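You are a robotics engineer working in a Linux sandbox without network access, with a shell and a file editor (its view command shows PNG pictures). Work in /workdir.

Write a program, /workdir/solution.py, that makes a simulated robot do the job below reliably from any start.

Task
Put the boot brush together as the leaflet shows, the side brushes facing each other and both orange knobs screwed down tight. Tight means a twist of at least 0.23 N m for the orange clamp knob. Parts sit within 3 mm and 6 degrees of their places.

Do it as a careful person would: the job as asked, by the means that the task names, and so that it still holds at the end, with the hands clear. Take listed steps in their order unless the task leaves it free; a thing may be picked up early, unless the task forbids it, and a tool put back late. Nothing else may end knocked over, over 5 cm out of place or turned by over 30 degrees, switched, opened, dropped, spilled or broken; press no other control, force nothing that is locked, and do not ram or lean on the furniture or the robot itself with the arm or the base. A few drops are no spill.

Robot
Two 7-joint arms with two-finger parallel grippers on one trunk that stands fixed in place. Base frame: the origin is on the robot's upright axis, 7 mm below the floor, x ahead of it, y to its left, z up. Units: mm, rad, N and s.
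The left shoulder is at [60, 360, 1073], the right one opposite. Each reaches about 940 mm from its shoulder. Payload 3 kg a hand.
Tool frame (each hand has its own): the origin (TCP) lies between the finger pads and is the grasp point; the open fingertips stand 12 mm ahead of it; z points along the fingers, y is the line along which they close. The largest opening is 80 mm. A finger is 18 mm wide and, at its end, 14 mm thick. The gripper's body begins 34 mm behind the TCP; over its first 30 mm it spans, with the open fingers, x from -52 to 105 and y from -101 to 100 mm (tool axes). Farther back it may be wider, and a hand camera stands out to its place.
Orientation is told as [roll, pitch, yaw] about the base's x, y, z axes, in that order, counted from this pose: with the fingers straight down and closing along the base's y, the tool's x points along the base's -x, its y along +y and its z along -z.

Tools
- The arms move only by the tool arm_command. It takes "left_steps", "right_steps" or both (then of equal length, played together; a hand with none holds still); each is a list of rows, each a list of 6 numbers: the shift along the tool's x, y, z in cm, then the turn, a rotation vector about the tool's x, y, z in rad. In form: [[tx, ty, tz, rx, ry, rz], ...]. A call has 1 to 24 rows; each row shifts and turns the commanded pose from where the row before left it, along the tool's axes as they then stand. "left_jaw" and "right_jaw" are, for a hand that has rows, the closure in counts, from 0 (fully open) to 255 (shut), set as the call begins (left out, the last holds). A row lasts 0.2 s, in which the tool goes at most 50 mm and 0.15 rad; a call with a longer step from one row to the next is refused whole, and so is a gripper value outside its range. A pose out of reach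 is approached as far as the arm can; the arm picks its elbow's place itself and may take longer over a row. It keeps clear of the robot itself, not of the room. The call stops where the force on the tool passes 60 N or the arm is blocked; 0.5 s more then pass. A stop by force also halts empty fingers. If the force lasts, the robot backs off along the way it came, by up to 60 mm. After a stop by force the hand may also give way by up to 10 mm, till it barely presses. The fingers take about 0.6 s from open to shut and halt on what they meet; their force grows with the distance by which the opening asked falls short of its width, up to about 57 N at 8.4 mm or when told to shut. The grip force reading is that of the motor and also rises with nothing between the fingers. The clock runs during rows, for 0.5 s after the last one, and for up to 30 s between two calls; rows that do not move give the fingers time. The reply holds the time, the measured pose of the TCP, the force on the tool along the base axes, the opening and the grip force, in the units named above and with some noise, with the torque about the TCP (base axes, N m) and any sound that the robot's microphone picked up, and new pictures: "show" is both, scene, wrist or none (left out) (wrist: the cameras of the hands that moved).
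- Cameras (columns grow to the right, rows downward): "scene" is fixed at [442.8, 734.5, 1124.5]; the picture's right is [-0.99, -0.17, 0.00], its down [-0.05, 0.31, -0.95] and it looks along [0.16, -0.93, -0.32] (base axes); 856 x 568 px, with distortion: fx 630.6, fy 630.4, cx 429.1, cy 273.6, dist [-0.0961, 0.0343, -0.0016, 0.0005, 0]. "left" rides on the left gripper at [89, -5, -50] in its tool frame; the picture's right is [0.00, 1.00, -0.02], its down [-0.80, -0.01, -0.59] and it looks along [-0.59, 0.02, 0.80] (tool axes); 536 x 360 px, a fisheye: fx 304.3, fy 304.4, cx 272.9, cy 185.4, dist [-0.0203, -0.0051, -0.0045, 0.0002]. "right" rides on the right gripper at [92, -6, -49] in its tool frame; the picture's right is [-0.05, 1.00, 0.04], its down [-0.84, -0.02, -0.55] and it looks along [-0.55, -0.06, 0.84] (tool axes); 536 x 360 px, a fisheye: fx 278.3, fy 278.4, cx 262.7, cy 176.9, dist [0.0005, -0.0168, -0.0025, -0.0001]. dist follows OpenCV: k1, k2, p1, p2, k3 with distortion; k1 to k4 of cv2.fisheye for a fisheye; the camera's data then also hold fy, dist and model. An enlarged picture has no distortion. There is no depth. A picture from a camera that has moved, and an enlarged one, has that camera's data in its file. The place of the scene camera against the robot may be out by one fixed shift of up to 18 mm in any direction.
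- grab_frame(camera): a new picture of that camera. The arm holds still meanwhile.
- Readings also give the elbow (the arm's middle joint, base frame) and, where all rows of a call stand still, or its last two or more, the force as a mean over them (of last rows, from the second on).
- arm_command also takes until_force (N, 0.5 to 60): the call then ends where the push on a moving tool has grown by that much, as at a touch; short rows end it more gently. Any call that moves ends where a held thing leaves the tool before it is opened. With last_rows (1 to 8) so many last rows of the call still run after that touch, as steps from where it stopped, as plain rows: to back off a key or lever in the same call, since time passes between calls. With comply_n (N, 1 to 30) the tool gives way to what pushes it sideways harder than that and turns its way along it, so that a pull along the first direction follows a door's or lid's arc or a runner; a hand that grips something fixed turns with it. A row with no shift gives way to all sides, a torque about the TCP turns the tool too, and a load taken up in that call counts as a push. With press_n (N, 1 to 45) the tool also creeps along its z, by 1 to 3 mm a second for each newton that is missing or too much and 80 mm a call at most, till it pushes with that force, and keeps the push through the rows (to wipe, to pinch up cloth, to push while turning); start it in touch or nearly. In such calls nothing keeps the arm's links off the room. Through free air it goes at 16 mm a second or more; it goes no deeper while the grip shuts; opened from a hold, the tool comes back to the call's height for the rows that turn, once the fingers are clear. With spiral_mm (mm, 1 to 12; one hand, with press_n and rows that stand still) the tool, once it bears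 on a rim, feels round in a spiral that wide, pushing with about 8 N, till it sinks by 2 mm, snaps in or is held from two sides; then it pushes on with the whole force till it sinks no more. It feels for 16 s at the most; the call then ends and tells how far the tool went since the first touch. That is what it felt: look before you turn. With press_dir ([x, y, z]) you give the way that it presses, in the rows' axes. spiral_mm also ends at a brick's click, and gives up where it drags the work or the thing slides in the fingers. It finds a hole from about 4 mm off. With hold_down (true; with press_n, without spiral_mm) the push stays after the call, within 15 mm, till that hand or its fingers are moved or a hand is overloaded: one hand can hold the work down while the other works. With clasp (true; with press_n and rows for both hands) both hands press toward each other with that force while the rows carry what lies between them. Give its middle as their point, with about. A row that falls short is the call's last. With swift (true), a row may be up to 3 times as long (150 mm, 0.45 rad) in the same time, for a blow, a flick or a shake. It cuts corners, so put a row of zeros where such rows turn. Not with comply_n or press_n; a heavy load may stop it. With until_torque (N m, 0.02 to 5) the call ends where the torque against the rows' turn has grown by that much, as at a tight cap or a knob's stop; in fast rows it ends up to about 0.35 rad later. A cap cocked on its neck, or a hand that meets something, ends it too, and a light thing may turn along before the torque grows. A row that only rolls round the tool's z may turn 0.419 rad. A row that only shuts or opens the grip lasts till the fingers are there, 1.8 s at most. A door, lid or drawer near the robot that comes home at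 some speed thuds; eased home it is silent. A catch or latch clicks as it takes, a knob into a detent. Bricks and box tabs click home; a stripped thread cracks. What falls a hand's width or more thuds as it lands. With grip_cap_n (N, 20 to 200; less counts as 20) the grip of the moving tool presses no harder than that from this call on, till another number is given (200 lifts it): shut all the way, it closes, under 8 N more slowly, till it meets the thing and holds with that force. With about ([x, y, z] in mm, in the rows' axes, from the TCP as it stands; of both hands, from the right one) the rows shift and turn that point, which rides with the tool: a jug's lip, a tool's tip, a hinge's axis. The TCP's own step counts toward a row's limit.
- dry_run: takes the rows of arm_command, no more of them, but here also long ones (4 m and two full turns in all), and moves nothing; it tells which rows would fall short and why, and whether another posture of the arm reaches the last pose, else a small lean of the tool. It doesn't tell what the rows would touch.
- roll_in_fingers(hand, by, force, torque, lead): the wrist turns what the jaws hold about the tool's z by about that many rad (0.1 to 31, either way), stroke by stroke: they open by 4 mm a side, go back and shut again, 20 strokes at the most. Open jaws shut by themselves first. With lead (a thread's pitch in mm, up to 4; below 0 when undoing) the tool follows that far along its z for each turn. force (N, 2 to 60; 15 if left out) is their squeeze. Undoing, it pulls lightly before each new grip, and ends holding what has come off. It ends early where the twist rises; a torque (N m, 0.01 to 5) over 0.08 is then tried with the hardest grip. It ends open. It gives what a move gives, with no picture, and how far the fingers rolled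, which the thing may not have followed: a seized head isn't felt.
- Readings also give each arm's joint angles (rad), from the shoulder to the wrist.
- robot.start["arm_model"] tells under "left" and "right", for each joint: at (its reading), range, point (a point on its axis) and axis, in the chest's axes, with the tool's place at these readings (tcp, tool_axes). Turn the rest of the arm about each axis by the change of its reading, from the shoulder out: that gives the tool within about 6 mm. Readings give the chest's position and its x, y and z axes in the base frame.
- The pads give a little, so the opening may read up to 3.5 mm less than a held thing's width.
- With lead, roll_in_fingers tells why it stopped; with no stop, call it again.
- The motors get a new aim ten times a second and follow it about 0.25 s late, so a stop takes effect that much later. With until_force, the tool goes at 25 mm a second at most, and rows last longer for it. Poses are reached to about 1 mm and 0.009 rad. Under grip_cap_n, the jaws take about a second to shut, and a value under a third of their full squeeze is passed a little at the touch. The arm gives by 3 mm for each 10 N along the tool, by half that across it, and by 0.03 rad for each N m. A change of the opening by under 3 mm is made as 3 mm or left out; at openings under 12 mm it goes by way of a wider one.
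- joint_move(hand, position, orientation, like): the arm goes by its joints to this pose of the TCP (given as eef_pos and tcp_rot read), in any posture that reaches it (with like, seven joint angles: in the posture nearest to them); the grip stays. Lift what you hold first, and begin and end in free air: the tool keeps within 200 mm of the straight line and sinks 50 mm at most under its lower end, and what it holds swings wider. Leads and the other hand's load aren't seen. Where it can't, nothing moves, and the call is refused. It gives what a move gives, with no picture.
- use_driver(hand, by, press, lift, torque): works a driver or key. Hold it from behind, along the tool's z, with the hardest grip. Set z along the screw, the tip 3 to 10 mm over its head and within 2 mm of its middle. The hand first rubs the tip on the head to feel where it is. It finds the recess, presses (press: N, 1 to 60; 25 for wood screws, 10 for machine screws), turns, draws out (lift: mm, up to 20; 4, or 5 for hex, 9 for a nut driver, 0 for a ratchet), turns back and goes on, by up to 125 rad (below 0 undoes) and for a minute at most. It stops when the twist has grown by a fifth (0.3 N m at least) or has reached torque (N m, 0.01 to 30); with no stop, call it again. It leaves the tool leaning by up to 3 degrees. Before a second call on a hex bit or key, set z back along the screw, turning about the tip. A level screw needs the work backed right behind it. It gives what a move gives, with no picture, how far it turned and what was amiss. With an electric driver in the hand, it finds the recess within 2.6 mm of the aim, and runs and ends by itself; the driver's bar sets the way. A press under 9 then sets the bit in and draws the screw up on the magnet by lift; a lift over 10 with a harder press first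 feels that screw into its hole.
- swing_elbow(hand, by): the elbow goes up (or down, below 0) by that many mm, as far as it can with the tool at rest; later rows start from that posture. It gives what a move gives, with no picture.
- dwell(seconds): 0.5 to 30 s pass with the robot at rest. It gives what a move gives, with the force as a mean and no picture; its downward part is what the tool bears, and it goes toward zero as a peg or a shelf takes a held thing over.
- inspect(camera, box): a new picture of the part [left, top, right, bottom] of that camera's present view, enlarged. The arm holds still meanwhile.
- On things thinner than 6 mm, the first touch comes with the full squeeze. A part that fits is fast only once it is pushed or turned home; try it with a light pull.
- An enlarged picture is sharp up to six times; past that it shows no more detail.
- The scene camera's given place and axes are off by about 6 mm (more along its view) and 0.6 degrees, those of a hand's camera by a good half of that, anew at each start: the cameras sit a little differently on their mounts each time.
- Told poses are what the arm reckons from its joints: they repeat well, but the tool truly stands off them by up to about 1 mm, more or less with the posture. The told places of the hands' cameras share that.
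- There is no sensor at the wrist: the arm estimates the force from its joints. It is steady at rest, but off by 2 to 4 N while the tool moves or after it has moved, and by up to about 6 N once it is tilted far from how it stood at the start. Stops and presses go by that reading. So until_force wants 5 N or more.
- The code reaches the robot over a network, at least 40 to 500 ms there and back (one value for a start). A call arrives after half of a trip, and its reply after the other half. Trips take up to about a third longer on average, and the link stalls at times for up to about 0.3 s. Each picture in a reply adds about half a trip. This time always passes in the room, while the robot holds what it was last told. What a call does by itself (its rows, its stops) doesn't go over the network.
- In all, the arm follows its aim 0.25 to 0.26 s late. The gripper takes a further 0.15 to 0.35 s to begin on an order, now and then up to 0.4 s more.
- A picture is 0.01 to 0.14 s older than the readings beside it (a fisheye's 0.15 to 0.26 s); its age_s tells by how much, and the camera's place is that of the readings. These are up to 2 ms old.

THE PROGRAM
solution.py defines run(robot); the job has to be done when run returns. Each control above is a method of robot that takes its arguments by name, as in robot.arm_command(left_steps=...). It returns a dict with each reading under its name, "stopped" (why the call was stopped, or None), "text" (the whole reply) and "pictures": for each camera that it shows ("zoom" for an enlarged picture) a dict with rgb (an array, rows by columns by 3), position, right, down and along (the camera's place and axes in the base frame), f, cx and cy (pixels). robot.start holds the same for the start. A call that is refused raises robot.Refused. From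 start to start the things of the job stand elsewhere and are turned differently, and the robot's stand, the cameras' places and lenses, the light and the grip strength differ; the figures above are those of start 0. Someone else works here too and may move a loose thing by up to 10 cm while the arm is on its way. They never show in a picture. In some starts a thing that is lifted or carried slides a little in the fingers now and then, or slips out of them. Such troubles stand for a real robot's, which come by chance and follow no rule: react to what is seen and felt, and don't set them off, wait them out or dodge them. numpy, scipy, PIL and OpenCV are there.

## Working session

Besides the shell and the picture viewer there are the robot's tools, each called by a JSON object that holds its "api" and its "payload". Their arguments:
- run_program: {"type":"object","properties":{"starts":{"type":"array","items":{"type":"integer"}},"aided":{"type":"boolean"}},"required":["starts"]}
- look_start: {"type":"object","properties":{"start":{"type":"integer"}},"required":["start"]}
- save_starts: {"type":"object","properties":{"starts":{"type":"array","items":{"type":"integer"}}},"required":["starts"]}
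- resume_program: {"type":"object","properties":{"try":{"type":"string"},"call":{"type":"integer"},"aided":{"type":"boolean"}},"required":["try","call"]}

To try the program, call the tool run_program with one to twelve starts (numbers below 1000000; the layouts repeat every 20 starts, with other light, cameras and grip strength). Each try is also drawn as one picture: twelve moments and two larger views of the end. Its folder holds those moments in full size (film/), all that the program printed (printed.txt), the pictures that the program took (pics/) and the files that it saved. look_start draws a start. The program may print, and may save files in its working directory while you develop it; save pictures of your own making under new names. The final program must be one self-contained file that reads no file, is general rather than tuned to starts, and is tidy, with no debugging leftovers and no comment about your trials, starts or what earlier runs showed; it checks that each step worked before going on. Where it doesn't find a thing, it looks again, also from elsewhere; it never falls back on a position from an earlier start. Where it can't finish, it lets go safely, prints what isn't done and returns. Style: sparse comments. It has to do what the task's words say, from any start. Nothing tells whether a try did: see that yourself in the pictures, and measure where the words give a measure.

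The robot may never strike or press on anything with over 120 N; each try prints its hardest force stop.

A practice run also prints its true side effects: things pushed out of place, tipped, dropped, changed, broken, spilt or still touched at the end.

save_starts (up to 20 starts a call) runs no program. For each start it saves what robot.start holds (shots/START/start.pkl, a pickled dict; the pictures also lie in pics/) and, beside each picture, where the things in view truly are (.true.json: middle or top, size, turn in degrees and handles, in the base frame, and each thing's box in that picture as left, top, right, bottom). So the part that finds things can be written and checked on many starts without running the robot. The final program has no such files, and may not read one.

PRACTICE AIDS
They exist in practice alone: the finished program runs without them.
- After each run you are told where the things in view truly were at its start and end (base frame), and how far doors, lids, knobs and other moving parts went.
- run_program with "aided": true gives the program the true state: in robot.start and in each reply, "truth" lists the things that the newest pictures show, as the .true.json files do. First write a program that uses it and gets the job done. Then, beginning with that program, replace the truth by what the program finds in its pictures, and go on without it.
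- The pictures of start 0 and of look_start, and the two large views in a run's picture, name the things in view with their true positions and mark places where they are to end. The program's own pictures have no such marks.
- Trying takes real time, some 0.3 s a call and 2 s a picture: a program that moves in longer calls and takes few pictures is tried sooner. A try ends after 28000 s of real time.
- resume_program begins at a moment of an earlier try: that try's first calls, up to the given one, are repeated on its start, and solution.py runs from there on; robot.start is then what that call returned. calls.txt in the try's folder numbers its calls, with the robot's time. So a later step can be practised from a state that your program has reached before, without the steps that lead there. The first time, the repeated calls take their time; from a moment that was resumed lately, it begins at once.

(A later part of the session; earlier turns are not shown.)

```bash
cd /workdir && cat src/e_arm.py src/f_bench.py
```

```text
# ---------------------------------------------------------------- arms

STILL = [0.0] * 6
ARM_GIVE = 0.3
WRIST_RANGE = 2.55


def rows_through(poses):
    steps = [inverse(a) @ b for a, b in zip(poses, poses[1:])]
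    return [np.r_[step[:3, 3] / 10, rotvec(step)].tolist() for step in steps]


class Arm:
    def __init__(self, robot, side):
        self.robot, self.side = robot, side
        self.sign = 1 if side == "left" else -1
        self.shoulder = np.array([60.0, 360.0 * self.sign, 1073.0])
        self.camera_error = np.eye(4)
        self.held = None
        self.read(robot.start)
        self.aim, self.trust = self.pose, 1
        self.mount = inverse(self.pose) @ self.look().told

    def read(self, reply):
        self.pose = tool_pose(reply[f"{self.side}_eef_pos"], *reply[f"{self.side}_tcp_rot"][::-1])
        self.width = reply[f"{self.side}_grip_width"]
        self.force = np.array(reply[f"{self.side}_ft_force"])
        self.twist = -np.array(reply[f"{self.side}_ft_torque"]) @ self.pose[:3, 2]

    def look(self):
        return View(self.robot.grab_frame(camera=self.side)["pictures"][self.side], self)

    def heading(self, point):
        return np.arctan2(point[1] - self.shoulder[1], point[0] - self.shoulder[0])

    def easy_yaw(self, point):
        return self.heading(point) - self.sign * np.pi / 4

    def wrist_turn(self, pose):
        """How far the last joint stands from the middle of its range."""
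        return wrap(lean_and_yaw(pose)[1] - self.easy_yaw(pose[:3, 3]))

    def spare_reach(self, pose):
        x, y, z = apply(inverse(pose), self.shoulder)
        return 710 - np.hypot(np.hypot(x, y) - WRIST_OUT, z + WRIST_BACK)

    def reaches(self, pose):
        return (0 < self.spare_reach(pose) < 500 and self.sign * pose[1, 3] > -170
                and abs(self.wrist_turn(pose)) < WRIST_RANGE - lean_of(pose))

    def path(self, start, goal, step):
        """Poses along a straight line, turning the way that the wrist allows."""
        a, b = (np.r_[p[:3, 3], lean_and_yaw(p)[0], self.easy_yaw(p[:3, 3]) + self.wrist_turn(p)]
                for p in (start, goal))
        count = int(max(norm((b - a)[:3]) / step, norm((b - a)[3:]) / 0.12)) + 2
        return [frame(c[:3], rot(c[3:6]) @ rot(UP * c[6]) @ DOWN) for c in np.linspace(a, b, count)]

    def command(self, rows, **options):
        reply = self.robot.arm_command(**{f"{self.side}_steps": rows}, **options)
        self.read(reply)
        for row in rows:
            self.aim = self.aim @ nudge(np.multiply(row, [10, 10, 10, 1, 1, 1]))
        if reply["stopped"]:
            self.aim, self.trust = self.pose, 1
            if "left the tool" in reply["stopped"]:
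                raise Failed("a part slipped out of the fingers")
        elif "press_n" in options:
            self.aim = at_height(self.aim, self.pose[2, 3] - ARM_GIVE * self.force[2])
        return reply["stopped"]

    def move(self, goal, step=40.0, guard=None):
        """Goes straight to the goal; tells why it stopped short, if it did."""
        rows = rows_through(self.path(self.aim, goal, step)) + [STILL]
        for first in range(0, len(rows), 24):
            stopped = self.command(rows[first:first + 24], **({"until_force": guard} if guard else {}))
            if stopped:
                return stopped
            error = inverse(self.aim) @ self.pose
            if norm(error[:3, 3]) > 7 or norm(rotvec(error)) > 0.06:
                self.aim, self.trust = self.pose, 1
                raise Failed(f"the {self.side} arm fell short of its goal")
        # The commanded pose is never reported, so it is averaged from the measured ones.
        self.trust = min(self.trust + 1, 4)
        self.aim = self.aim @ nudge(np.r_[error[:3, 3], rotvec(error)] / self.trust)
        return None

    def go(self, goal, step=40.0, guard=None):
        stopped = self.move(goal, step, guard)
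        if stopped:
            raise Failed(stopped)

    def jaw(self, width):
        self.command([STILL], **{f"{self.side}_jaw": int(np.clip(255 * (1 - width / 80), 0, 255))})

    def feel(self):
        self.read(self.robot.dwell(seconds=1.0))

    def ease(self):
        """Takes off the push that a press leaves behind."""
        self.go(at_height(self.aim, self.pose[2, 3]), 2)

    def load(self, pose):
        """The held part with the tool at that pose."""
        return self.held.at(pose @ self.held.pose)


# ---------------------------------------------------------------- the workplace

ORDER = ("tread brush", "riser", "side brush", "knob")
SURVEY = [(710, 130, 0.3), (590, 230, 0.45), (490, 420, 0.4)]
SURVEY_HEIGHT = 1070.0
ANY_WAY = (7, 7, 7, 0.25, 0.25, 0.25)
# How far above its seat a part may appear and still be in it; a knob is anywhere along its thread.
SEAT_PLAY = {"tread brush": 2.5, "riser": 6.0, "side brush": 4.0, "knob": 10.0}


def level_spread(part, shift=7.0, rise=0.0):
    return shift, shift, rise, 0, 0, 0.1 if max(part.high - part.low) > 80 else 0.4


class Seat:
    def __init__(self, kind, place, yaws):
        self.kind, self.place, self.yaws, self.filled = kind, np.array(place, float), yaws, False
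        self.riders = [solid.riding(flat(*place, yaws[0])) for solid in SHAPES[kind] if not solid.hollow]

    def parts(self, base):
        """The part in this seat, in each way round that fits."""
        return [Part(self.kind, base.pose @ flat(*self.place * base.scale, yaw), base.scale) for yaw in self.yaws]

    def nearest(self, base, pose):
        return max(self.parts(base), key=lambda part: part.pose[:3, 0] @ pose[:3, 0])

    def holds(self, base, part):
        error = inverse(self.nearest(base, part.pose).pose) @ part.pose
        askew = tilt_of(error) if self.kind == "knob" else norm(rotvec(error))
        return (part.kind == self.kind and askew < 0.13 and norm(error[:2, 3]) < 3
                and abs(error[2, 3]) < SEAT_PLAY[self.kind])


class Bench:
    """What is known of the table and the things on it, and how the arms get about above them."""

    def __init__(self, robot):
        self.arms = [Arm(robot, "right"), Arm(robot, "left")]
        self.base, self.room, self.ground, self.loose = None, None, None, []
        self.table = 740.0
        self.seats = [Seat("tread brush", (0, side * POCKET_Y, PLATE), (0, np.pi)) for side in (1, -1)]
        for x, inward in ((POST_X, np.pi), (-POST_X, 0)):
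            self.seats += [Seat("riser", (x, 0, PLATE), (0, np.pi)), Seat("side brush", (x, 0, PLATE + 43), (inward,)),
                           Seat("knob", (x, 0, PLATE + 75), np.arange(8) * np.pi / 4)]

    def open_seats(self, kind):
        return [seat for seat in self.seats if seat.kind == kind and not seat.filled]

    def lying(self, kind):
        return [part for part in self.loose if part.kind == kind]

    def mark(self, seat, filled):
        seat.filled = filled
        riders = [rider for seat in self.seats if seat.filled for rider in seat.riders]
        self.base = Part("base", self.base.pose, self.base.scale, riders)

    def parts(self, without=None):
        return [part for part in (self.base, *self.loose) if part and part is not without]

    def boxes(self, without=None):
        return [box for part in self.parts(without) for box in part.boxes()]

    def points(self, without=None):
        fixed = self.room.obstacles if self.room else np.zeros((0, 3))
        return np.concatenate([fixed] + [part.surface() for part in self.parts(without)])

    def gap(self, arm, pose, points):
        """The room left around the hand and its load at that pose."""
        gaps = [hand_clearance(pose, arm.width, points), hand_foot(pose, arm.width) - self.table]
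        if arm.held:
            load = arm.load(pose)
            gaps += [clearance(load.boxes(), points) - 8, -load.extent(-UP) - self.table - 20]
        return min(gaps)

    def travel(self, arm, goal):
        """Rises clear of everything, crosses over, and feels its way down to the goal."""
        points = self.points()
        for height in self.table + np.arange(80 if arm.held else 160, 330, 20):
            up, over = (at_height(pose, max(pose[2, 3], height)) for pose in (arm.aim, goal))
            if all(self.gap(arm, pose, points) > 14 for pose in arm.path(up, over, 15)):
                break
        if up[2, 3] > arm.aim[2, 3] + 1:
            arm.go(up, 20)
        arm.go(over, 25 if arm.held else 45)
        if over[2, 3] > goal[2, 3]:
            arm.go(goal, guard=12)

    def look(self, arm):
        view = arm.look()
        bare = self.room.bare[::7] if self.room else grid((400, -300, self.table), (760, 300, self.table), 15)
        classify(view, bare, self.boxes())
        return view

    def look_at(self, arm, point, turn):
        """A view of the point with the wrist turned so far from the middle of its range."""
        points = self.points()
        for height in self.table + np.arange(165, 330, 30):
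            pose = tool_pose((*point[:2], height), arm.easy_yaw(point) + turn) @ frame((40, 0, 0))
            inward = unit((arm.shoulder - pose[:3, 3]) * [1, 1, 0])
            pose = frame(inward * max(0, 20 - arm.spare_reach(pose))) @ pose
            if self.gap(arm, pose, points) > 15:
                break
        self.travel(arm, pose)
        return self.look(arm)

    def look_around(self, point, arm=None):
        """Three close views of the point from different sides."""
        arm = arm or min(self.arms, key=lambda arm: norm(arm.shoulder - point))
        self.make_way(arm)
        turn = np.copysign(2.1, arm.wrist_turn(arm.pose))
        return [self.look_at(arm, point, angle) for angle in (turn, 0, -turn)]

    def survey_pose(self, arm, x, y, pitch):
        return tool_pose((x, y * arm.sign, SURVEY_HEIGHT), pitch=pitch)

    def park(self, arm):
        rest = self.survey_pose(arm, *SURVEY[-1])
        if norm((arm.pose - rest)[:3, 3]) > 60:
            self.travel(arm, rest)

    def make_way(self, arm):
        self.park(self.arms[self.arms.index(arm) - 1])

    def sweep(self, shift):
        """Views of the whole table from high up."""
        views = []
        for arm in self.arms:
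            self.make_way(arm)
            for x, y, pitch in SURVEY:
                self.travel(arm, self.survey_pose(arm, x + shift[0], y + shift[1], pitch))
                if arm.width < 75:
                    arm.jaw(80)
                views.append(self.look(arm))
        return views

    def survey(self, shift):
        """Looks over the whole table and brings everything up to date."""
        views = self.sweep(shift)
        if self.ground is None:
            self.discover(views)
        else:
            fits = [self.recheck(part, views) for part in self.loose]
            self.loose = [fit.part for fit in fits if fit.support > 0.7]
            if not self.track_base(views, 12):
                self.refind_base(views)
        for kind in ORDER:
            while len(self.lying(kind)) < len(self.open_seats(kind)) and self.hunt(kind, views):
                pass
        self.room = Room(views, self.table, self.parts())

    def discover(self, views):
        """Measures the base, the cameras and the room, and finds the parts that stand upright."""
        self.base, self.room, self.loose = None, None, []
        self.find_base(views)
        self.room = Room(views, self.table, self.parts())
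        self.measure_base(views)
        plan, allowed = Plan(views), ndimage.binary_dilation(self.room.top, iterations=3)
        for kind in ORDER:
            guesses = plan.candidates(Part(kind, np.eye(4), self.base.scale), self.table, allowed)
            fits = [(score, self.recheck(guess, views)) for score, guess in guesses]
            fits.sort(key=lambda item: -item[0] - item[1].support)
            found = [fit.part for score, fit in fits if fit.support > 0.75 and score + fit.support > 1.25]
            self.loose += found[:len(self.open_seats(kind))]
        self.room = Room(views, self.table, self.parts())
        self.ground = self.room.open_ground(self.table)

    def find_base(self, views):
        def rough(some):
            for _, guess in Plan(some).candidates(Part("base", np.eye(4), 0.96), self.table, True)[:2]:
                fit = Fit(guess, some, (10, 10, 16, 0, 0, 0.09, 0.05))
                if fit.support > 0.6:
                    return fit
            raise Failed("the base is not in sight")

        for arm in self.arms:
            arm.camera_error = np.eye(4)
        first, second = (rough([view for view in views if view.arm is arm]) for arm in self.arms)
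        if first.part.pose[:3, 0] @ second.part.pose[:3, 0] < 0:
            second = Fit(second.part.turned(UP * np.pi), second.views, (1, 1, 1, 0, 0, 0.01))
        if norm(first.part.centre - second.part.centre) > 40:
            raise Failed("the views of the base disagree")
        self.base = calibrate(first.part, first.outlines + second.outlines, views)
        self.table = self.base.pose[2, 3]

    def measure_base(self, views):
        close = [view for arm in self.arms[::-1] for view in self.look_around(self.base.centre, arm)]
        for reach, touch in ((10, False), (2, True)):
            fits = [Fit(self.base, [view], np.array([1, 1, 1, 0.001, 0.001, 0.0025]) * reach) for view in views + close]
            outlines = [outline for fit in fits if fit.support > 0.6 for outline in fit.outlines]
            self.base = calibrate(self.base, outlines, views + close, self.touch_rim() if touch else None)
            self.table = self.base.pose[2, 3]
            if sum(Fit(self.base, [view], (0.5, 0.5, 0, 0, 0, 0)).support < 0.5 for view in close) > 1:
                raise Failed("the views of the base disagree")

    def touch_rim(self):
        """Feels the height of the rib between the base's pockets."""
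        points, rim = self.points(), self.table + RIM * self.base.scale
        poses = [tool_pose((*self.base.centre[:2], rim + FINGERTIP), yaw_of(self.base.pose) + turn)
                 for turn in np.arange(0.5, 4) * np.pi / 2]
        ways = [(arm, pose) for arm in self.arms for pose in poses
                if arm.reaches(pose) and hand_clearance(raised(pose, 8), 0, points) > 6]
        if not ways:
            return None
        arm, pose = min(ways, key=lambda way: norm((way[0].pose - way[1]) * [50, 50, 50, 1]))
        self.make_way(arm)
        arm.jaw(0)
        self.travel(arm, raised(pose, 10))
        touched = arm.move(raised(pose, -10), 1, guard=6)
        if touched:
            arm.command([STILL] * 4, press_n=5)
        height = arm.pose[2, 3]
        arm.go(at_height(arm.aim, self.table + 160), 20)
        arm.jaw(80)
        if not touched or not self.track_base([arm.look()]):
            raise Failed("the base is not where it was")
        return height - FINGERTIP

    def track_base(self, views, reach=5.0, boxes=()):
        """Updates the base's place if the views show it about where it was."""
        others = [*self.boxes(self.base), *boxes]
        fit = refit(self.base, views, (1.5, 1.5, 0, 0, 0, 0.01), (reach, reach, 0, 0, 0, reach / 120), others)
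        if fit.support > 0.6 and fit.visible > 40:
            self.base = fit.part
        return fit.support > 0.6 or fit.visible < 25

    def refind_base(self, views):
        """Looks for the base anywhere; of its two ways round, the fitted parts or else the smaller turn decide."""
        before, plan = self.base, Plan(views)
        for _, guess in plan.candidates(before, self.table, True, 0.1):
            ways = [guess, guess.turned(UP * np.pi)]
            self.base = max(ways, key=lambda way: plan.likeness(way)[cell_of(way.centre)]
                            + 0.02 * way.pose[:3, 0] @ before.pose[:3, 0])
            if self.track_base(views, 20) and self.track_base(views):
                return
        self.base = before
        raise Failed("the base is not in sight")

    def recheck(self, part, views):
        level = part.pose[2, :3] @ part.top > 0.999
        return Fit(part, views, level_spread(part) if level else ANY_WAY, self.boxes(part))

    def sits(self, seat, views):
        """Whether the views show a part in the open seat."""
        seated = seat.parts(self.base)[0]
        fit = Fit(seated, views, level_spread(seated, 4, 4), self.boxes())
        return fit.support > 0.55 and seat.holds(self.base, fit.part)

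    def hunt(self, kind, views):
        """Finds a part that may lie anywhere and on any face."""
        self.room = Room(views, self.table, self.parts())
        search = Search(Part(kind, np.eye(4), self.base.scale), views, self.parts(), self.table)
        guesses = [search.refine(spot) for spot in search.spots(self.ground)]
        fits = [(merit, best_fit(guess, views, ANY_WAY, self.boxes())) for merit, guess in guesses]
        fits.sort(key=lambda item: -item[0] - item[1].support)
        return any(merit + fit.support > 0.8 and self.examine(fit.part) for merit, fit in fits[:2])

    def examine(self, guess):
        """Takes a close look at where a part should be, and notes it if it is there."""
        views = self.look_around(guess.centre)
        search = Search(guess, views, self.parts(), self.table)
        fits = [best_fit(part, views, ANY_WAY, self.boxes()) for part in (guess, search.refine(guess.centre)[1])]
        fit = max(fits, key=lambda fit: fit.support + search.merit(fit.part))
        if fit.support < 0.65 or search.merit(fit.part) < 0.15:
            return False
        part = self.settle(fit.part, views)
        for seat in self.open_seats(part.kind):
            if part.kind != "knob" and seat.holds(self.base, part):
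                self.mark(seat, True)
                return True
        self.loose.append(part)
        return True

    def settle(self, part, views):
        """Takes a part that is nearly level, or nearly on the table, to be just that."""
        if part.pose[2, :3] @ part.top < 0.993:
            return part
        level = part.levelled()
        if -level.extent(-UP) < self.table + 4:
            level = level.resting(*level.centre[:2], self.table)
        fit = self.recheck(level, views)
        return fit.part if fit.support > 0.7 else part
```

```bash
cd /workdir && cat src/g_plan.py
```

```text
# ---------------------------------------------------------------- choosing grasps

# How far under its top an upright part is gripped, and the height of its foot when it first meets its seat.
GRIP_DEPTH = {"tread brush": 18.5, "riser": 6.0, "side brush": 12.0, "knob": 1.0}
ENTRY = {"tread brush": RIM, "riser": STUD, "side brush": STUD, "knob": STUD}
PALM = 31.0


class Grasp:
    """With a roll the hand comes in slanted, and the part lines up with the pads as they close."""

    def __init__(self, arm, part, pose, width, roll=0.0, cost=0.0):
        self.arm, self.part, self.width, self.cost = arm, part, width, cost
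        self.grip = inverse(pose) @ part.pose
        self.pose = pose @ nudge([0, 0, 0, roll, 0, 0])
        self.opening = min(80.0, width + 7 + 50 * abs(roll))

    @property
    def square(self):
        return self.grip[2, 2] < -0.995

    def holding(self, part):
        """The tool's pose when the part is there."""
        return part.pose @ inverse(self.grip)


class Move:
    """A grasp and where it puts the part: into a seat, or on the table, maybe to tip over with that face on top."""

    def __init__(self, grasp, target, seat=None, face=None):
        self.grasp, self.target, self.seat, self.face = grasp, target, seat, face


def lowest_on(seated, grip, table):
    """The tool's pose when it has put the part into its seat as far as the posts let it."""
    pose = seated.pose @ inverse(grip)
    if seated.kind == "riser":
        return at_height(pose, max(pose[2, 3], table + STUD * seated.scale - PALM + 25 * norm(pose[:2, 2])))
    return pose


class Planner:
    def __init__(self, bench):
        self.bench, self.mishaps = bench, []

    def grasps(self, part, plain=False):
        """Ways to take the part that are in reach and touch nothing else, best first."""
        points, own = self.bench.points(part), part.surface()
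        points = points[np.linalg.norm(points - part.centre, axis=1) < 340]
        top = part.pose[:3, :3] @ part.top
        depth = (GRIP_DEPTH[part.kind] if part.upright else 10) * part.scale
        centre = part.centre + top * (part.extent(top) - part.centre @ top - depth)
        pitches = (0, 0.25, -0.25, 0.5, -0.5) + (() if part.upright else (0.7, -0.7, 0.85, -0.85))
        found = []
        for across in part.faces[np.abs(part.faces @ part.top) < 0.1] @ part.pose[:3, :3].T:
            along = np.cross(top, across)
            length, width = (part.extent(way) + part.extent(-way) for way in (along, across))
            shifts = [s for s in (0, 15, -15, 30, -30, 45, -45) if abs(s) < max(1, length / 2 - 15)]
            variants = list(itertools.product(shifts, pitches, (0, 0.15, -0.15))) if width < 70 else []
            for shift, pitch, roll in variants[:1] if plain else variants:
                pose = frame(centre, np.c_[along, across, -top]) @ nudge([shift, 0, 0, 0, pitch, 0])
                trial = Grasp(None, part, pose, width, roll)
                lift = max(0, self.bench.table + 2.5 - hand_foot(trial.pose, trial.opening + 12))
                cost = 0.2 * abs(shift) - 0.08 * shift + 16 * abs(pitch) + 60 * abs(roll)
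                ways = [Grasp(arm, part, raised(pose, lift), width, roll, cost) for arm in self.bench.arms]
                found += [g for g in ways if lift < depth + 5 and g.arm.reaches(g.pose) and self.rate(g, points)
                          and clearance(hand_boxes(pose, width)[6:], own) > 2]
        return sorted(found, key=lambda grasp: grasp.cost)

    def rate(self, grasp, points):
        """Adds what speaks against the grasp to its cost, and tells whether there is room for it."""
        arm, pose = grasp.arm, grasp.pose
        room = hand_clearance(pose, grasp.opening, points)
        grasp.opening = min(80.0, grasp.opening + np.clip(room, 0, 12))
        way = inverse(arm.pose) @ pose
        grasp.cost += (max(0, 12 - room) + 0.2 * max(0, 15 - arm.spare_reach(pose)) - arm.sign * pose[1, 3] / 100
                       + min(3, norm((pose - arm.pose)[:2, 3]) / 20) + norm(rotvec(way)))
        grasp.cost += 8 * sum(arm is old.arm and norm((pose - old.pose) * [60, 60, 60, 1]) < 14 for old in self.mishaps)
        return room > 1

    def direct(self, grasps, seats):
        """The best grasp from which the part can go straight into one of the seats."""
        best, least, base = None, np.inf, self.bench.base
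        for grasp in grasps:
            if not grasp.square or grasp.cost >= least:
                continue
            points = self.bench.points(grasp.part)
            for seat in [seat for seat in seats if seat.holds(base, grasp.part)] or seats:
                for seated in seat.parts(base):
                    pose = lowest_on(seated, grasp.grip, self.bench.table)
                    if not grasp.arm.reaches(pose):
                        continue
                    room = hand_clearance(pose, grasp.width + 5, points)
                    cost = grasp.cost + max(0, 3 - room) + 0.2 * max(0, 25 - grasp.arm.spare_reach(pose))
                    if seat.kind == "knob":
                        cost += WRIST_RANGE - grasp.arm.wrist_turn(pose)
                    if room > -1 and cost < least:
                        best, least = Move(grasp, seated, seat), cost
        return best

    def free_places(self, part, turns, margin=24):
        """Bare places on the table for the part, nearest first."""
        inner = ndimage.binary_erosion(self.bench.room.top, iterations=int(margin / CELL) - 2)
        points = self.bench.points()
        turned = [part.turned(UP * turn) for turn in turns]
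        spots = grid((400, -360), (760, 360), 24)
        for spot in spots[np.argsort(np.linalg.norm(spots - part.centre[:2], axis=1))]:
            for moved in (way.resting(*spot, self.bench.table) for way in turned):
                if inner[cell_of(np.concatenate(moved.corners()))].all() and clearance(moved.boxes(), points) > margin:
                    yield moved

    def can_set_down(self, grasp, moved):
        pose, width = grasp.holding(moved), grasp.width + 16
        return (grasp.arm.reaches(pose) and hand_foot(pose, width) > self.bench.table + 1
                and hand_clearance(pose, width, self.bench.points(grasp.part)) > 8)

    def relay(self, part, grasps, seats):
        """A move to a place on the table from where the part can go on to a seat."""
        chosen = [g for arm in self.bench.arms for g in [g for g in grasps if g.arm is arm][:4]]
        for moved in self.free_places(part.levelled(), np.array([0, 1, -1, 2, -2, 4]) * np.pi / 4) if chosen else ():
            grasp = min((g for g in chosen if self.can_set_down(g, moved)), key=lambda g: g.cost, default=None)
            if grasp and (not seats or self.direct(self.grasps(moved, plain=True), seats)):
                return Move(grasp, moved)
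        return None

    def tipping(self, grasp, face):
        """The part turned as far toward having that face on top as the hand can follow it, and what that costs."""
        part, table = grasp.part, self.bench.table
        level, back = part.levelled(face), unit(swing(UP, part.pose[:3, :3] @ face))
        ways = []
        for short in np.arange(0, 1.05, 0.06):
            tipped = level.turned(back * short).resting(*part.centre[:2], table)
            drop = max(0, table + 2.5 - hand_foot(grasp.holding(tipped), grasp.width + 16))
            if drop < 12 and lean_of(grasp.holding(tipped)) < 0.9:
                ways.append((grasp.cost + 100 * short + 1.5 * drop, tipped, drop))
        return min(ways, key=lambda way: way[0], default=None)

    def turn_over(self, part, grasps):
        """A move that lets the part go on an edge, so that it tips a quarter turn nearer to upright."""
        faces = part.faces[np.abs(part.faces @ part.top) < 0.1]
        worth = np.abs(faces[:, 2]) if part.kind in REVERSIBLE else faces[:, 2]
        ways = [(self.tipping(grasp, face), grasp, face) for grasp in grasps[:150]
                for face in faces[worth > worth.max() - 0.1]]
        for (_, tipped, drop), grasp, face in sorted((w for w in ways if w[0]), key=lambda way: way[0][0])[:12]:
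            for moved in self.free_places(tipped, np.array([0, 1, -1, 2, -2, 3, -3, 4]) * np.pi / 4, 40):
                if self.can_set_down(grasp, raised(moved, drop)):
                    return Move(grasp, raised(moved, drop), face=face)
        return None

    def next_move(self, parts, seats):
        """Serves the seats, beginning with any part that lies on the base, and clears away neighbours if need be."""
        parts = [part for part in parts if clearance(self.bench.base.boxes(), part.surface()) < 2] or parts
        grasps = {part: self.grasps(part) for part in parts}
        easy = [grasp for ways in grasps.values() for grasp in ways if grasp.cost < ways[0].cost + 8]
        move = self.direct(sorted(easy, key=lambda grasp: grasp.cost), seats)
        for part, ways in grasps.items():
            if part.upright:
                move = move or self.relay(part, ways, seats) or self.direct(ways, seats)
        for part, ways in grasps.items():
            if not part.upright:
                move = move or self.turn_over(part, ways)
        for part in parts:
            for other in sorted(self.bench.loose, key=lambda p: norm(p.centre - part.centre))[1:4]:
                if clearance(part.boxes(), other.surface()) < 22:
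                    move = move or self.relay(other, self.grasps(other), [])
        if not move:
            raise Failed(f"no way to take the {parts[0].kind}")
        return move

    def post_reach(self, base):
        """Spare reach of the better arm at the worse post."""
        tips = apply(base.pose, np.array([[POST_X, 0, STUD], [-POST_X, 0, STUD]]) * base.scale)
        return min(max(arm.spare_reach(tool_pose(tip)) for arm in self.bench.arms if arm.sign * tip[1] > -150)
                   for tip in tips)

    def base_move(self):
        """A grasp on a post and the shortest slide of the base that brings both posts within reach."""
        base = self.bench.base
        points, moves = self.bench.points(base), []
        for shift in sorted(grid((-44, -44, 0), (44, 44, 0), 4), key=norm):
            moved = base.at(frame(shift) @ base.pose)
            if norm(shift) < 45 and self.post_reach(moved) > 4 and clearance(moved.boxes(), points) > 4:
                moves.append(moved)
        if not moves:
            raise Failed("a post is out of reach")
        moved = max(moves, key=lambda move: min(self.post_reach(move), 14))
        for x, quarter, arm in itertools.product((POST_X, -POST_X), (0, 2, 1, 3), self.bench.arms):
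            pose = base.pose @ tool_pose(np.array([x, 0, SHOULDER - 10]) * base.scale, quarter * np.pi / 2)
            grasp = Grasp(arm, base, pose, 13 * base.scale)
            if arm.reaches(pose) and self.rate(grasp, points) and self.can_set_down(grasp, moved):
                return Move(grasp, moved)
        raise Failed("a post is out of reach")
```

```bash
cd /workdir && cat src/h_job.py; cat dev.py; cat fl.sh lg.sh
```

```text
# ---------------------------------------------------------------- screwing a knob down

THREAD_PITCH = 1.25
KNOB_GRIP = 18.5
WRIST_GIVE = 0.03


class Screw:
    """Turns a knob down its stud stroke by stroke; the knob is in the fingers to begin with."""

    def __init__(self, arm, seat_height):
        self.arm, self.seat_height, self.width = arm, seat_height, arm.width
        self.axis = arm.held.pose @ frame(axes=DOWN)
        self.height = (arm.pose @ self.axis)[2, 3]
        arm.held = None

    def turn(self, angle, step, **options):
        """Turns about the knob's axis, the tightening way; gives how far it got and whether it was stopped."""
        arm, count = self.arm, int(np.ceil(abs(angle) / step))
        poses = [self.axis @ flat(0, 0, 0, a) @ inverse(self.axis) for a in np.linspace(0, angle, count + 1)]
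        before = arm.wrist_turn(arm.pose)
        stopped = arm.command(np.round(rows_through(poses), 6).tolist(), **options)
        return before - arm.wrist_turn(arm.pose), stopped

    def stroke(self, angle, step, press):
        """Tells whether the knob grew stiff on the way."""
        angle = min(angle, 23.9 * step, self.arm.wrist_turn(self.arm.pose) + WRIST_RANGE)
        turned, stiff = self.turn(angle, step, press_n=press, press_dir=self.axis[:3, 2].tolist(), until_torque=0.33)
        self.height -= turned * THREAD_PITCH / (2 * np.pi)
        return stiff

    def regrip(self):
        """Lets go of the knob, winds the wrist back by whole flats and takes it again."""
        arm = self.arm
        arm.ease()
        arm.jaw(self.width + 14)
        knob = arm.aim @ self.axis
        arm.go(tool_pose((*knob[:2, 3], max(self.height, self.seat_height) + KNOB_GRIP), lean_and_yaw(arm.aim)[1]), 3)
        self.axis = np.eye(4)
        flats = int((WRIST_RANGE - arm.wrist_turn(arm.pose)) / (np.pi / 4))
        if flats:
            self.turn(-flats * np.pi / 4, 0.4)
        arm.jaw(0)
        if abs(arm.width - self.width) > 3.5:
            raise Failed("the knob came off its stud")

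    def tighten(self):
        """Turns on in small steps, pressing the base down; the wrist's give backs the noisy torque reading."""
        self.arm.command([STILL] * 2, press_n=28)
        lag, twists, tight = -0.003, [], False
        while len(twists) < 8 and not tight:
            lag += 0.1 - self.turn(0.1, 0.05, press_n=28)[0]
            twists.append(0.6 * lag / WRIST_GIVE + 0.4 * self.arm.twist)
            tight = sum(twists[-2:]) / 2 > 0.5 or sum(twists[-4:]) / 4 > 0.36
            if len(twists) > 3 and np.mean(twists[-3:]) < 0.15:
                break
        self.arm.ease()
        return tight

    def run(self):
        stiff = self.stroke(np.pi, 0.14, 6)
        for _ in range(80):
            left = self.height - self.seat_height
            if left < -5:
                break
            if stiff or self.arm.wrist_turn(self.arm.pose) < 0.5 - WRIST_RANGE:
                self.regrip()
            if stiff and self.tighten():
                return
            stiff = self.stroke(2 * np.pi, 0.4, 8) if left > 3 else self.stroke(1.2, 0.12, 20)
        raise Failed("the knob did not get tight")


# ---------------------------------------------------------------- the job

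class Job:
    def __init__(self, robot):
        self.bench = Bench(robot)
        self.planner = Planner(self.bench)
        self.grasp, self.setbacks = None, (Failed, robot.Refused)

    def undone(self):
        return [seat.kind for kind in ORDER for seat in self.bench.open_seats(kind)]

    def work(self):
        surveyed, setbacks = False, 0
        for _ in range(70):
            try:
                if not surveyed:
                    self.let_go()
                    self.bench.survey(np.random.default_rng(setbacks).uniform(-40, 20, 2) * (setbacks > 0))
                    surveyed = True
                if not self.undone():
                    return
                self.step(self.undone()[0])
            except self.setbacks as setback:
                print(f"Looking again: {setback}")
                self.planner.mishaps += [self.grasp] if self.grasp else []
                self.grasp, surveyed, setbacks = None, False, setbacks + 1
                if setbacks > SETBACKS:
                    return

    def step(self, kind):
        bench = self.bench
        if kind == "riser" and self.planner.post_reach(bench.base) < 4:
            self.slide_base(self.planner.base_move())
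            return
        move = self.approach(kind)
        bench.loose.remove(move.grasp.part)
        self.take(move.grasp)
        if move.seat:
            self.fit(move)
        elif move.face is None:
            self.lay(move.grasp.arm, move.target)
        else:
            self.tip_over(move)

    def plan(self, kind, parts=()):
        parts = [part for part in parts if part.kind == kind] or self.bench.lying(kind)
        if not parts:
            raise Failed(f"no {kind} in sight")
        return self.planner.next_move(parts, self.bench.open_seats(kind))

    def approach(self, kind):
        """Hovers over the next part to take, and plans again from a close look at it."""
        bench, move = self.bench, self.plan(kind)
        for _ in range(4):
            grasp, arm, part = move.grasp, move.grasp.arm, move.grasp.part
            self.grasp = grasp
            bench.make_way(arm)
            arm.jaw(grasp.opening)
            bench.travel(arm, backed_off(grasp.pose, max(45, bench.table + 80 - grasp.pose[2, 3])))
            fit = bench.recheck(part, [arm.look()])
            if fit.support < 0.6 and fit.visible:
                bench.loose.remove(part)
                raise Failed(f"the {part.kind} is not where it was")
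            part.pose = fit.part.pose
            move = self.plan(kind, [part])
            way = inverse(grasp.pose) @ move.grasp.pose
            if move.grasp.arm is arm and move.grasp.part is part and norm(way[:3, 3]) < 20 and norm(rotvec(way)) < 0.5:
                return move
        raise Failed(f"no steady view of the {kind}")

    def take(self, grasp):
        self.grasp, arm = grasp, grasp.arm
        arm.jaw(grasp.opening)
        arm.go(backed_off(grasp.pose, arm.aim[2, 3] - grasp.pose[2, 3]), guard=12)
        arm.go(grasp.pose, guard=10)
        short = (inverse(arm.pose) @ grasp.pose)[:3, 3] * [1, 0, 1]
        arm.jaw(0)
        if not 0.78 * grasp.width < arm.width < grasp.width + 3:
            raise Failed(f"the fingers did not close on the {grasp.part.kind}")
        arm.held = grasp.part.at(frame(short) @ grasp.grip)

    def release(self, arm):
        """Opens as far as there is room and backs away upward."""
        room = clearance(hand_boxes(arm.pose, arm.width + 5)[:6], self.bench.points())
        arm.held = None
        arm.jaw(arm.width + 5 + np.clip(2 * room - 2, 0, 11))
        arm.go(backed_off(arm.aim, 30), 8)
        arm.go(at_height(arm.aim, max(arm.aim[2, 3], self.bench.table + 160)), 25)

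    def lower(self, arm, target):
        """Brings the held part down on the table."""
        goal = target.pose @ inverse(arm.held.pose)
        self.bench.travel(arm, raised(goal, 40))
        if not arm.move(raised(goal, 15), guard=8):
            arm.move(raised(goal, -1.5), 1.5, guard=6)
        if arm.pose[2, 3] > goal[2, 3] + 20:
            raise Failed("something is in the way on the table")

    def lay(self, arm, target):
        self.lower(arm, target)
        self.release(arm)
        self.bench.loose.append(target)

    def tip_over(self, move):
        """Opens with the part on its edge and helps it over with the trailing finger."""
        arm, target = move.grasp.arm, move.target
        onward = -unit(target.pose[:3, :3] @ move.face * [1, 1, 0])
        self.lower(arm, target)
        arm.held = None
        arm.jaw(arm.width + 16)
        arm.move(frame(onward * 22 + UP * 4) @ arm.aim, 3, guard=10)
        self.release(arm)
        tipped = target.levelled(move.face).resting(*(target.centre + 8 * onward)[:2], self.bench.table)
        if not self.bench.examine(tipped):
            raise Failed(f"the {target.kind} is not where it was put")

    def slide_base(self, move):
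        bench, grasp, arm = self.bench, move.grasp, move.grasp.arm
        bench.make_way(arm)
        arm.jaw(grasp.opening)
        bench.travel(arm, raised(grasp.pose, 60))
        if not bench.track_base([arm.look()]):
            raise Failed("the base is not where it was")
        grasp.pose = grasp.holding(bench.base)
        self.take(grasp)
        arm.held = None
        arm.go(grasp.holding(move.target), guard=25)
        bench.base = move.target
        arm.jaw(30)
        self.release(arm)
        if not bench.track_base([bench.look_at(arm, bench.base.centre, 0)], 12):
            raise Failed("the base did not follow")

    def let_go(self):
        """Frees the hands, laying down what they hold."""
        for arm in self.bench.arms:
            if arm.held:
                arm.feel()
            if arm.held and arm.width > 8:
                try:
                    self.lay_aside(arm)
                except self.setbacks as setback:
                    print(f"Letting go where it is: {setback}")
            if arm.held or arm.pose[2, 3] < self.bench.table + 150:
                self.release(arm)

    def lay_aside(self, arm):
        part = arm.load(arm.pose)
        grasp = Grasp(arm, part, arm.pose, arm.width)
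        for target in self.planner.free_places(part.levelled(), (0, 0.8, -0.8)):
            if self.planner.can_set_down(grasp, target):
                return self.lay(arm, target)
        raise Failed("no free place on the table")

    def check_hold(self, arm, view):
        """Measures how the part sits in the fingers."""
        part = arm.load(view.tool)
        if arm.width < 8:
            raise Failed(f"the {part.kind} slipped out")
        fit = refit(part, [view], (2, 1, 0, 0, 0, 0), (10, 1, 10, 0, 0.25, 0), axes=view.tool[:3, :3])
        if fit.visible and fit.support < 0.5:
            raise Failed(f"the {part.kind} has shifted in the fingers")
        arm.held = part.at(inverse(view.tool) @ fit.part.pose)
        return fit.part

    def line_up(self, arm, seat, target):
        """Holds the part just over its seat, going by views that show both."""
        bench = self.bench
        foot = bench.table + ENTRY[seat.kind] * target.scale + 18
        bench.travel(arm, at_height(target.pose, foot) @ inverse(arm.held.pose))
        for _ in range(4):
            view = arm.look()
            if not bench.track_base([view], boxes=self.check_hold(arm, view).boxes(2)):
                raise Failed("the base is not where it was")
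            target = seat.nearest(bench.base, target.pose)
            goal = at_height(target.pose, foot) @ inverse(arm.held.pose)
            error = norm((goal - arm.pose)[:2, 3])
            arm.go(goal, guard=12)
            if error < 2:
                break
        return target

    def fit(self, move):
        bench, arm, seat = self.bench, move.grasp.arm, move.seat
        if not seat.holds(bench.base, move.grasp.part):
            self.put_in(arm, seat, move.target)
        if seat.kind == "knob":
            Screw(arm, move.target.pose[2, 3]).run()
        self.release(arm)
        self.check_seat(arm, seat)

    def put_in(self, arm, seat, target):
        for _ in range(3):
            target = self.line_up(arm, seat, target)
            hover = arm.aim[2, 3]
            if self.start_knob(arm, target) if seat.kind == "knob" else self.insert(arm, target):
                return
            arm.go(at_height(arm.aim, hover), 5)
        raise Failed(f"the {seat.kind} did not go into its seat")

    def feel_in(self, arm, radius):
        """Feels round for the opening; tells whether the part caught in it."""
        stopped = arm.command([STILL] * 5, press_n=9, spiral_mm=radius, press_dir=(-arm.aim[2, :3]).tolist())
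        return "sank" in (stopped or "")

    def insert(self, arm, target):
        """Lowers the part till it bears in its seat; a riser goes as far as the hand can follow it."""
        depth = lowest_on(target, arm.held.pose, self.bench.table)[2, 3]
        for radius in (2, 3, 4, None):
            arm.move(at_height(arm.aim, depth - (0 if target.kind == "riser" else 4)), 2, guard=7)
            if arm.pose[2, 3] < depth + (1.8 if target.kind == "tread brush" else 6):
                return True
            if radius:
                self.feel_in(arm, radius)
        return False

    def start_knob(self, arm, target):
        """Sets the knob on its stud; it sinks by a few millimetres when the stud enters it."""
        tip = (at_height(target.pose, self.bench.table + STUD * target.scale) @ inverse(arm.held.pose))[2, 3]
        arm.move(at_height(arm.aim, tip + 5), guard=7)
        caught = False
        for radius in (3, 4, None):
            if not arm.move(at_height(arm.aim, tip - 10), 1, guard=6):
                return False
            if arm.pose[2, 3] < tip - (0.5 if caught else 2.5):
                return True
            caught = radius and self.feel_in(arm, radius)
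        return False

    def check_seat(self, arm, seat):
        bench = self.bench
        views = [arm.look(), bench.look_at(arm, bench.base.centre, np.clip(arm.wrist_turn(arm.pose), -1.5, 1.5))]
        if not bench.track_base(views, 15, seat.parts(bench.base)[0].boxes(4)):
            raise Failed("the base is not where it was")
        if not bench.sits(seat, views):
            raise Failed(f"the {seat.kind} does not sit right")
        bench.mark(seat, True)

    def withdraw(self):
        try:
            self.let_go()
            for arm in self.bench.arms:
                self.bench.park(arm)
        except self.setbacks as setback:
            print(f"The arms are not parked: {setback}")


SETBACKS = 6


def run(robot):
    job = Job(robot)
    job.work()
    job.withdraw()
    if job.undone():
        print("Not fitted: " + ", ".join(job.undone()))


import time as _time, pickle as _pickle, traceback as _tb, sys as _sys
np.set_printoptions(suppress=True, linewidth=250, legacy="1.25")
_run = run
def run(robot):
    f = open('log.txt', 'w'); S = {'t': 0, 'n': 0, 'truth': {}}; fits = []
    def log(*a): print('%d|%.0f' % (S['n'], S['t']), *a, file=f, flush=True)
    def ps(p): return '%s y%.1f t%.1f' % (np.round(p[:3, 3], 1), np.degrees(yaw_of(p)), np.degrees(tilt_of(p)))
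    class Proxy:
        def __getattr__(s, k):
            v = getattr(robot, k)
            if k in ('start', 'Refused'): return v
            def call(**kw):
                r = v(**kw); S['n'] += 1; S['t'] = r.get('time_s', S['t'])
                if 'truth' in r and k == 'grab_frame': S['truth'] = r['truth']
                if k == 'grab_frame':
                    for p in r['pictures'].values(): p['call'] = S['n']
                if k == 'arm_command':
                    sd = 'left' if 'left_steps' in kw else 'right'
                    o = {a: b for a, b in kw.items() if 'steps' not in a and a != 'press_dir'}
                    extra = [l for l in r['text'].split('\n') if not l.startswith(('left', 'right', 'chest', 'time', 'stopped'))]
                    log('   cmd', sd[0], len(kw[sd + '_steps']), o or '', r[sd + '_eef_pos'], r[sd + '_tcp_rot'], 'F', r[sd + '_ft_force'], 'Tz', r[sd + '_ft_torque'][2], 'w', r[sd + '_grip_width'], (r['stopped'] or '')[:110], extra or '')
                return r
            return call
    def wrapm(cls, name, show=lambda r: ''):
        g = getattr(cls, name)
        def w(self, *a, **k):
            log('>', name, *[x.side if isinstance(x, Arm) else x.kind if isinstance(x, Seat) else x.kind + ps(x.pose) if isinstance(x, Part) else x if isinstance(x, str) else '' for x in a]); t = _time.time()
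            try: r = g(self, *a, **k)
            except Failed as e: log('! FAILED', name, e); raise
            if show(r) or _time.time() - t > 1e9: log('<', name, show(r))
            return r
        setattr(cls, name, w)
    for n, v in list(vars(Job).items()):
        if callable(v) and n not in ('__init__', 'undone', 'work', 'plan', 'check_hold', 'put_in'): wrapm(Job, n, lambda r: str(r) if isinstance(r, (bool, np.bool_)) else '')
    for n in ('survey', 'hunt', 'examine', 'touch_rim', 'refind_base'): wrapm(Bench, n, lambda r: '' if r is None else str(r))
    for n in ('run', 'tighten'): wrapm(Screw, n, lambda r: '' if r is None else str(r))
    S['log'] = log; globals()['_S'] = S
    sr = Screw.regrip
    Screw.regrip = lambda s: (log('regrip left %.1f' % (s.height - s.seat_height)), sr(s))
    wrapm(Planner, 'next_move', lambda m: '%s cost %.1f open %.0f at %s lean %s -> %s %s' % (m.grasp.arm.side, m.grasp.cost, m.grasp.opening, np.round(m.grasp.pose[:3, 3]), np.round(lean_and_yaw(m.grasp.pose)[0], 2), 'seat' if m.seat else 'RELAY' if m.face is None else 'TURN', ps(m.target.pose)))
    fi = Fit.__init__; KN = {'base': 'brush base', 'tread brush': 'tread', 'riser': 'riser', 'side brush': 'side brush', 'knob': 'knob'}
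    def finit(self, part, views, spread, others=(), axes=np.eye(3), **k):
        p0 = part.pose.copy(); fi(self, part, views, spread, others, axes, **k)
        who = _sys._getframe(1)
        while who.f_code.co_name in ('refit', 'recheck', 'best_fit', '<listcomp>', '<genexpr>'): who = who.f_back
        who = who.f_code.co_name
        T = [t for t in S['truth'] if KN[part.kind] in t['name']]; e = ''
        if T:
            t = min(T, key=lambda t: norm(self.part.centre - t['centre']))
            e = 'ERR %s %.1f tilt %s' % (np.round(self.part.centre - t['centre'], 1), np.degrees(wrap(yaw_of(self.part.pose) - np.radians(t['yaw']), np.pi / 4 if part.kind == 'knob' else np.pi)), t.get('tilt'))
        d = np.r_[(self.part.centre - apply(p0, (part.low + part.high) / 2)) @ axes, np.degrees(rotvec(self.part.pose @ inverse(p0)) @ axes)]
        log('  fit#%d' % len(fits), who, part.kind, 'sup %.2f n %d' % (self.support, self.visible), 'd', np.round(d, 1), ps(self.part.pose), e)
        fits.append(dict(riders=[(r.material, r.low, r.high) for r in part.riders], who=who, kind=part.kind, p0=p0, pose=self.part.pose.copy(), scale=self.part.scale, spread=spread, others=list(others), axes=axes, support=self.support, truth=T,
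                         views=[(v.lens['call'], v.arm.side, v.width, v.arm.camera_error, v.arm.mount) for v in views]))
    Fit.__init__ = finit
    said = []
    import builtins
    globals()['print'] = lambda *a, **k: builtins.print(*a, **k) if k else said.append(a[0])
    try: _run(Proxy())
    except Exception: log(_tb.format_exc()); print(_tb.format_exc()[-400:])
    _pickle.dump(fits, open('fits.pkl', 'wb'))
    builtins.print(len(said), '; '.join(dict.fromkeys(x.replace('Looking again: ', '')[-60:] for x in said))[-330:])
#!/bin/bash
# fl.sh run  : list first-level failures
for d in runs/$1_start*; do echo "== ${d##*start}: $(grep -n 'FAILED' $d/log.txt | awk -F'[:|]' '$2!=p{print;p=$2}' | sed 's/! FAILED //; s/; the commanded.*//; s/stopped in row//; s/the force on the tool changed by as much as was asked/GUARD/' | cut -c1-110 | tr '\n' ';')"; done
#!/bin/bash
# lg.sh run start from to
sed -n "$3,$4p" runs/$1_start$2/log.txt | sed "s/; the commanded.*//; s/; the comm.*//; s/stopped in row/STOP/; s/the force on the tool changed by as much as was asked/GUARD/; s/(\(left\|right\) hand)://; s/'//g; s/until_//g; s/  */ /g; s/\[ /[/g; s/, / /g; s/-0\. /0 /g; s/ 0\. / 0 /g; s/ 0\. / 0 /g; s/ tilt 0//" | cut -c1-${5:-190}
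```

```bash
cd /workdir && cat e11.py; ls runs | tail -15; for d in runs/024*; do echo $d; cat $d/printed.txt | head -60 | cut -c1-200; done
```

```text
def run(robot):
    def p(r): print(np.round(r['left_joint angles'], 2), r['left_elbow'], r['left_eef_pos'], r['left_ft_force'], (r['stopped'] or '')[:60])
    p(robot.start)
    p(robot.arm_command(left_steps=[[0, 0, 4, 0, 0, 0]] * 2 + [STILL], until_force=12, show='scene'))
    for i in range(3):
        p(robot.arm_command(left_steps=[[0, 0, 1.3, 0, 0, 0]] + [STILL], until_force=12))
018_start3
018_start8
019_start15
020_start15
021_start15
022_start1
022_start15
022_start17
022_start2
022_start4
022_start5
022_start6
022_start7
023_start15
024_start6
runs/024_start6
[-0.41  0.75  0.72  1.63 -0.57  0.98 -0.92] [321.1, 415.1, 1262.0] [734.3, 242.2, 900.0] [-0.8, -0.8, -1.5] 
[-0.39  0.81  0.69  1.63 -0.63  0.93 -0.89] [333.2, 416.0, 1244.2] [734.6, 242.4, 860.4] [0.3, 0.8, 1.1] stopped in row 2 (left hand): the force on the tool changed 
[-0.38  0.81  0.67  1.62 -0.64  0.93 -0.87] [333.0, 413.0, 1243.9] [735.3, 243.1, 858.7] [0.1, 0.1, -0.6] stopped in row 2 (left hand): the force on the tool changed 
[-0.37  0.81  0.67  1.63 -0.64  0.93 -0.86] [333.1, 412.0, 1244.0] [735.3, 243.1, 858.0] [-0.4, 0.4, 0.8] stopped in row 1 (left hand): the force on the tool changed 
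[-0.37  0.81  0.66  1.62 -0.64  0.93 -0.87] [333.0, 410.9, 1243.9] [735.6, 243.1, 857.8] [-1.2, -0.4, 0.4] stopped in row 1 (left hand): the force on the tool changed 
```

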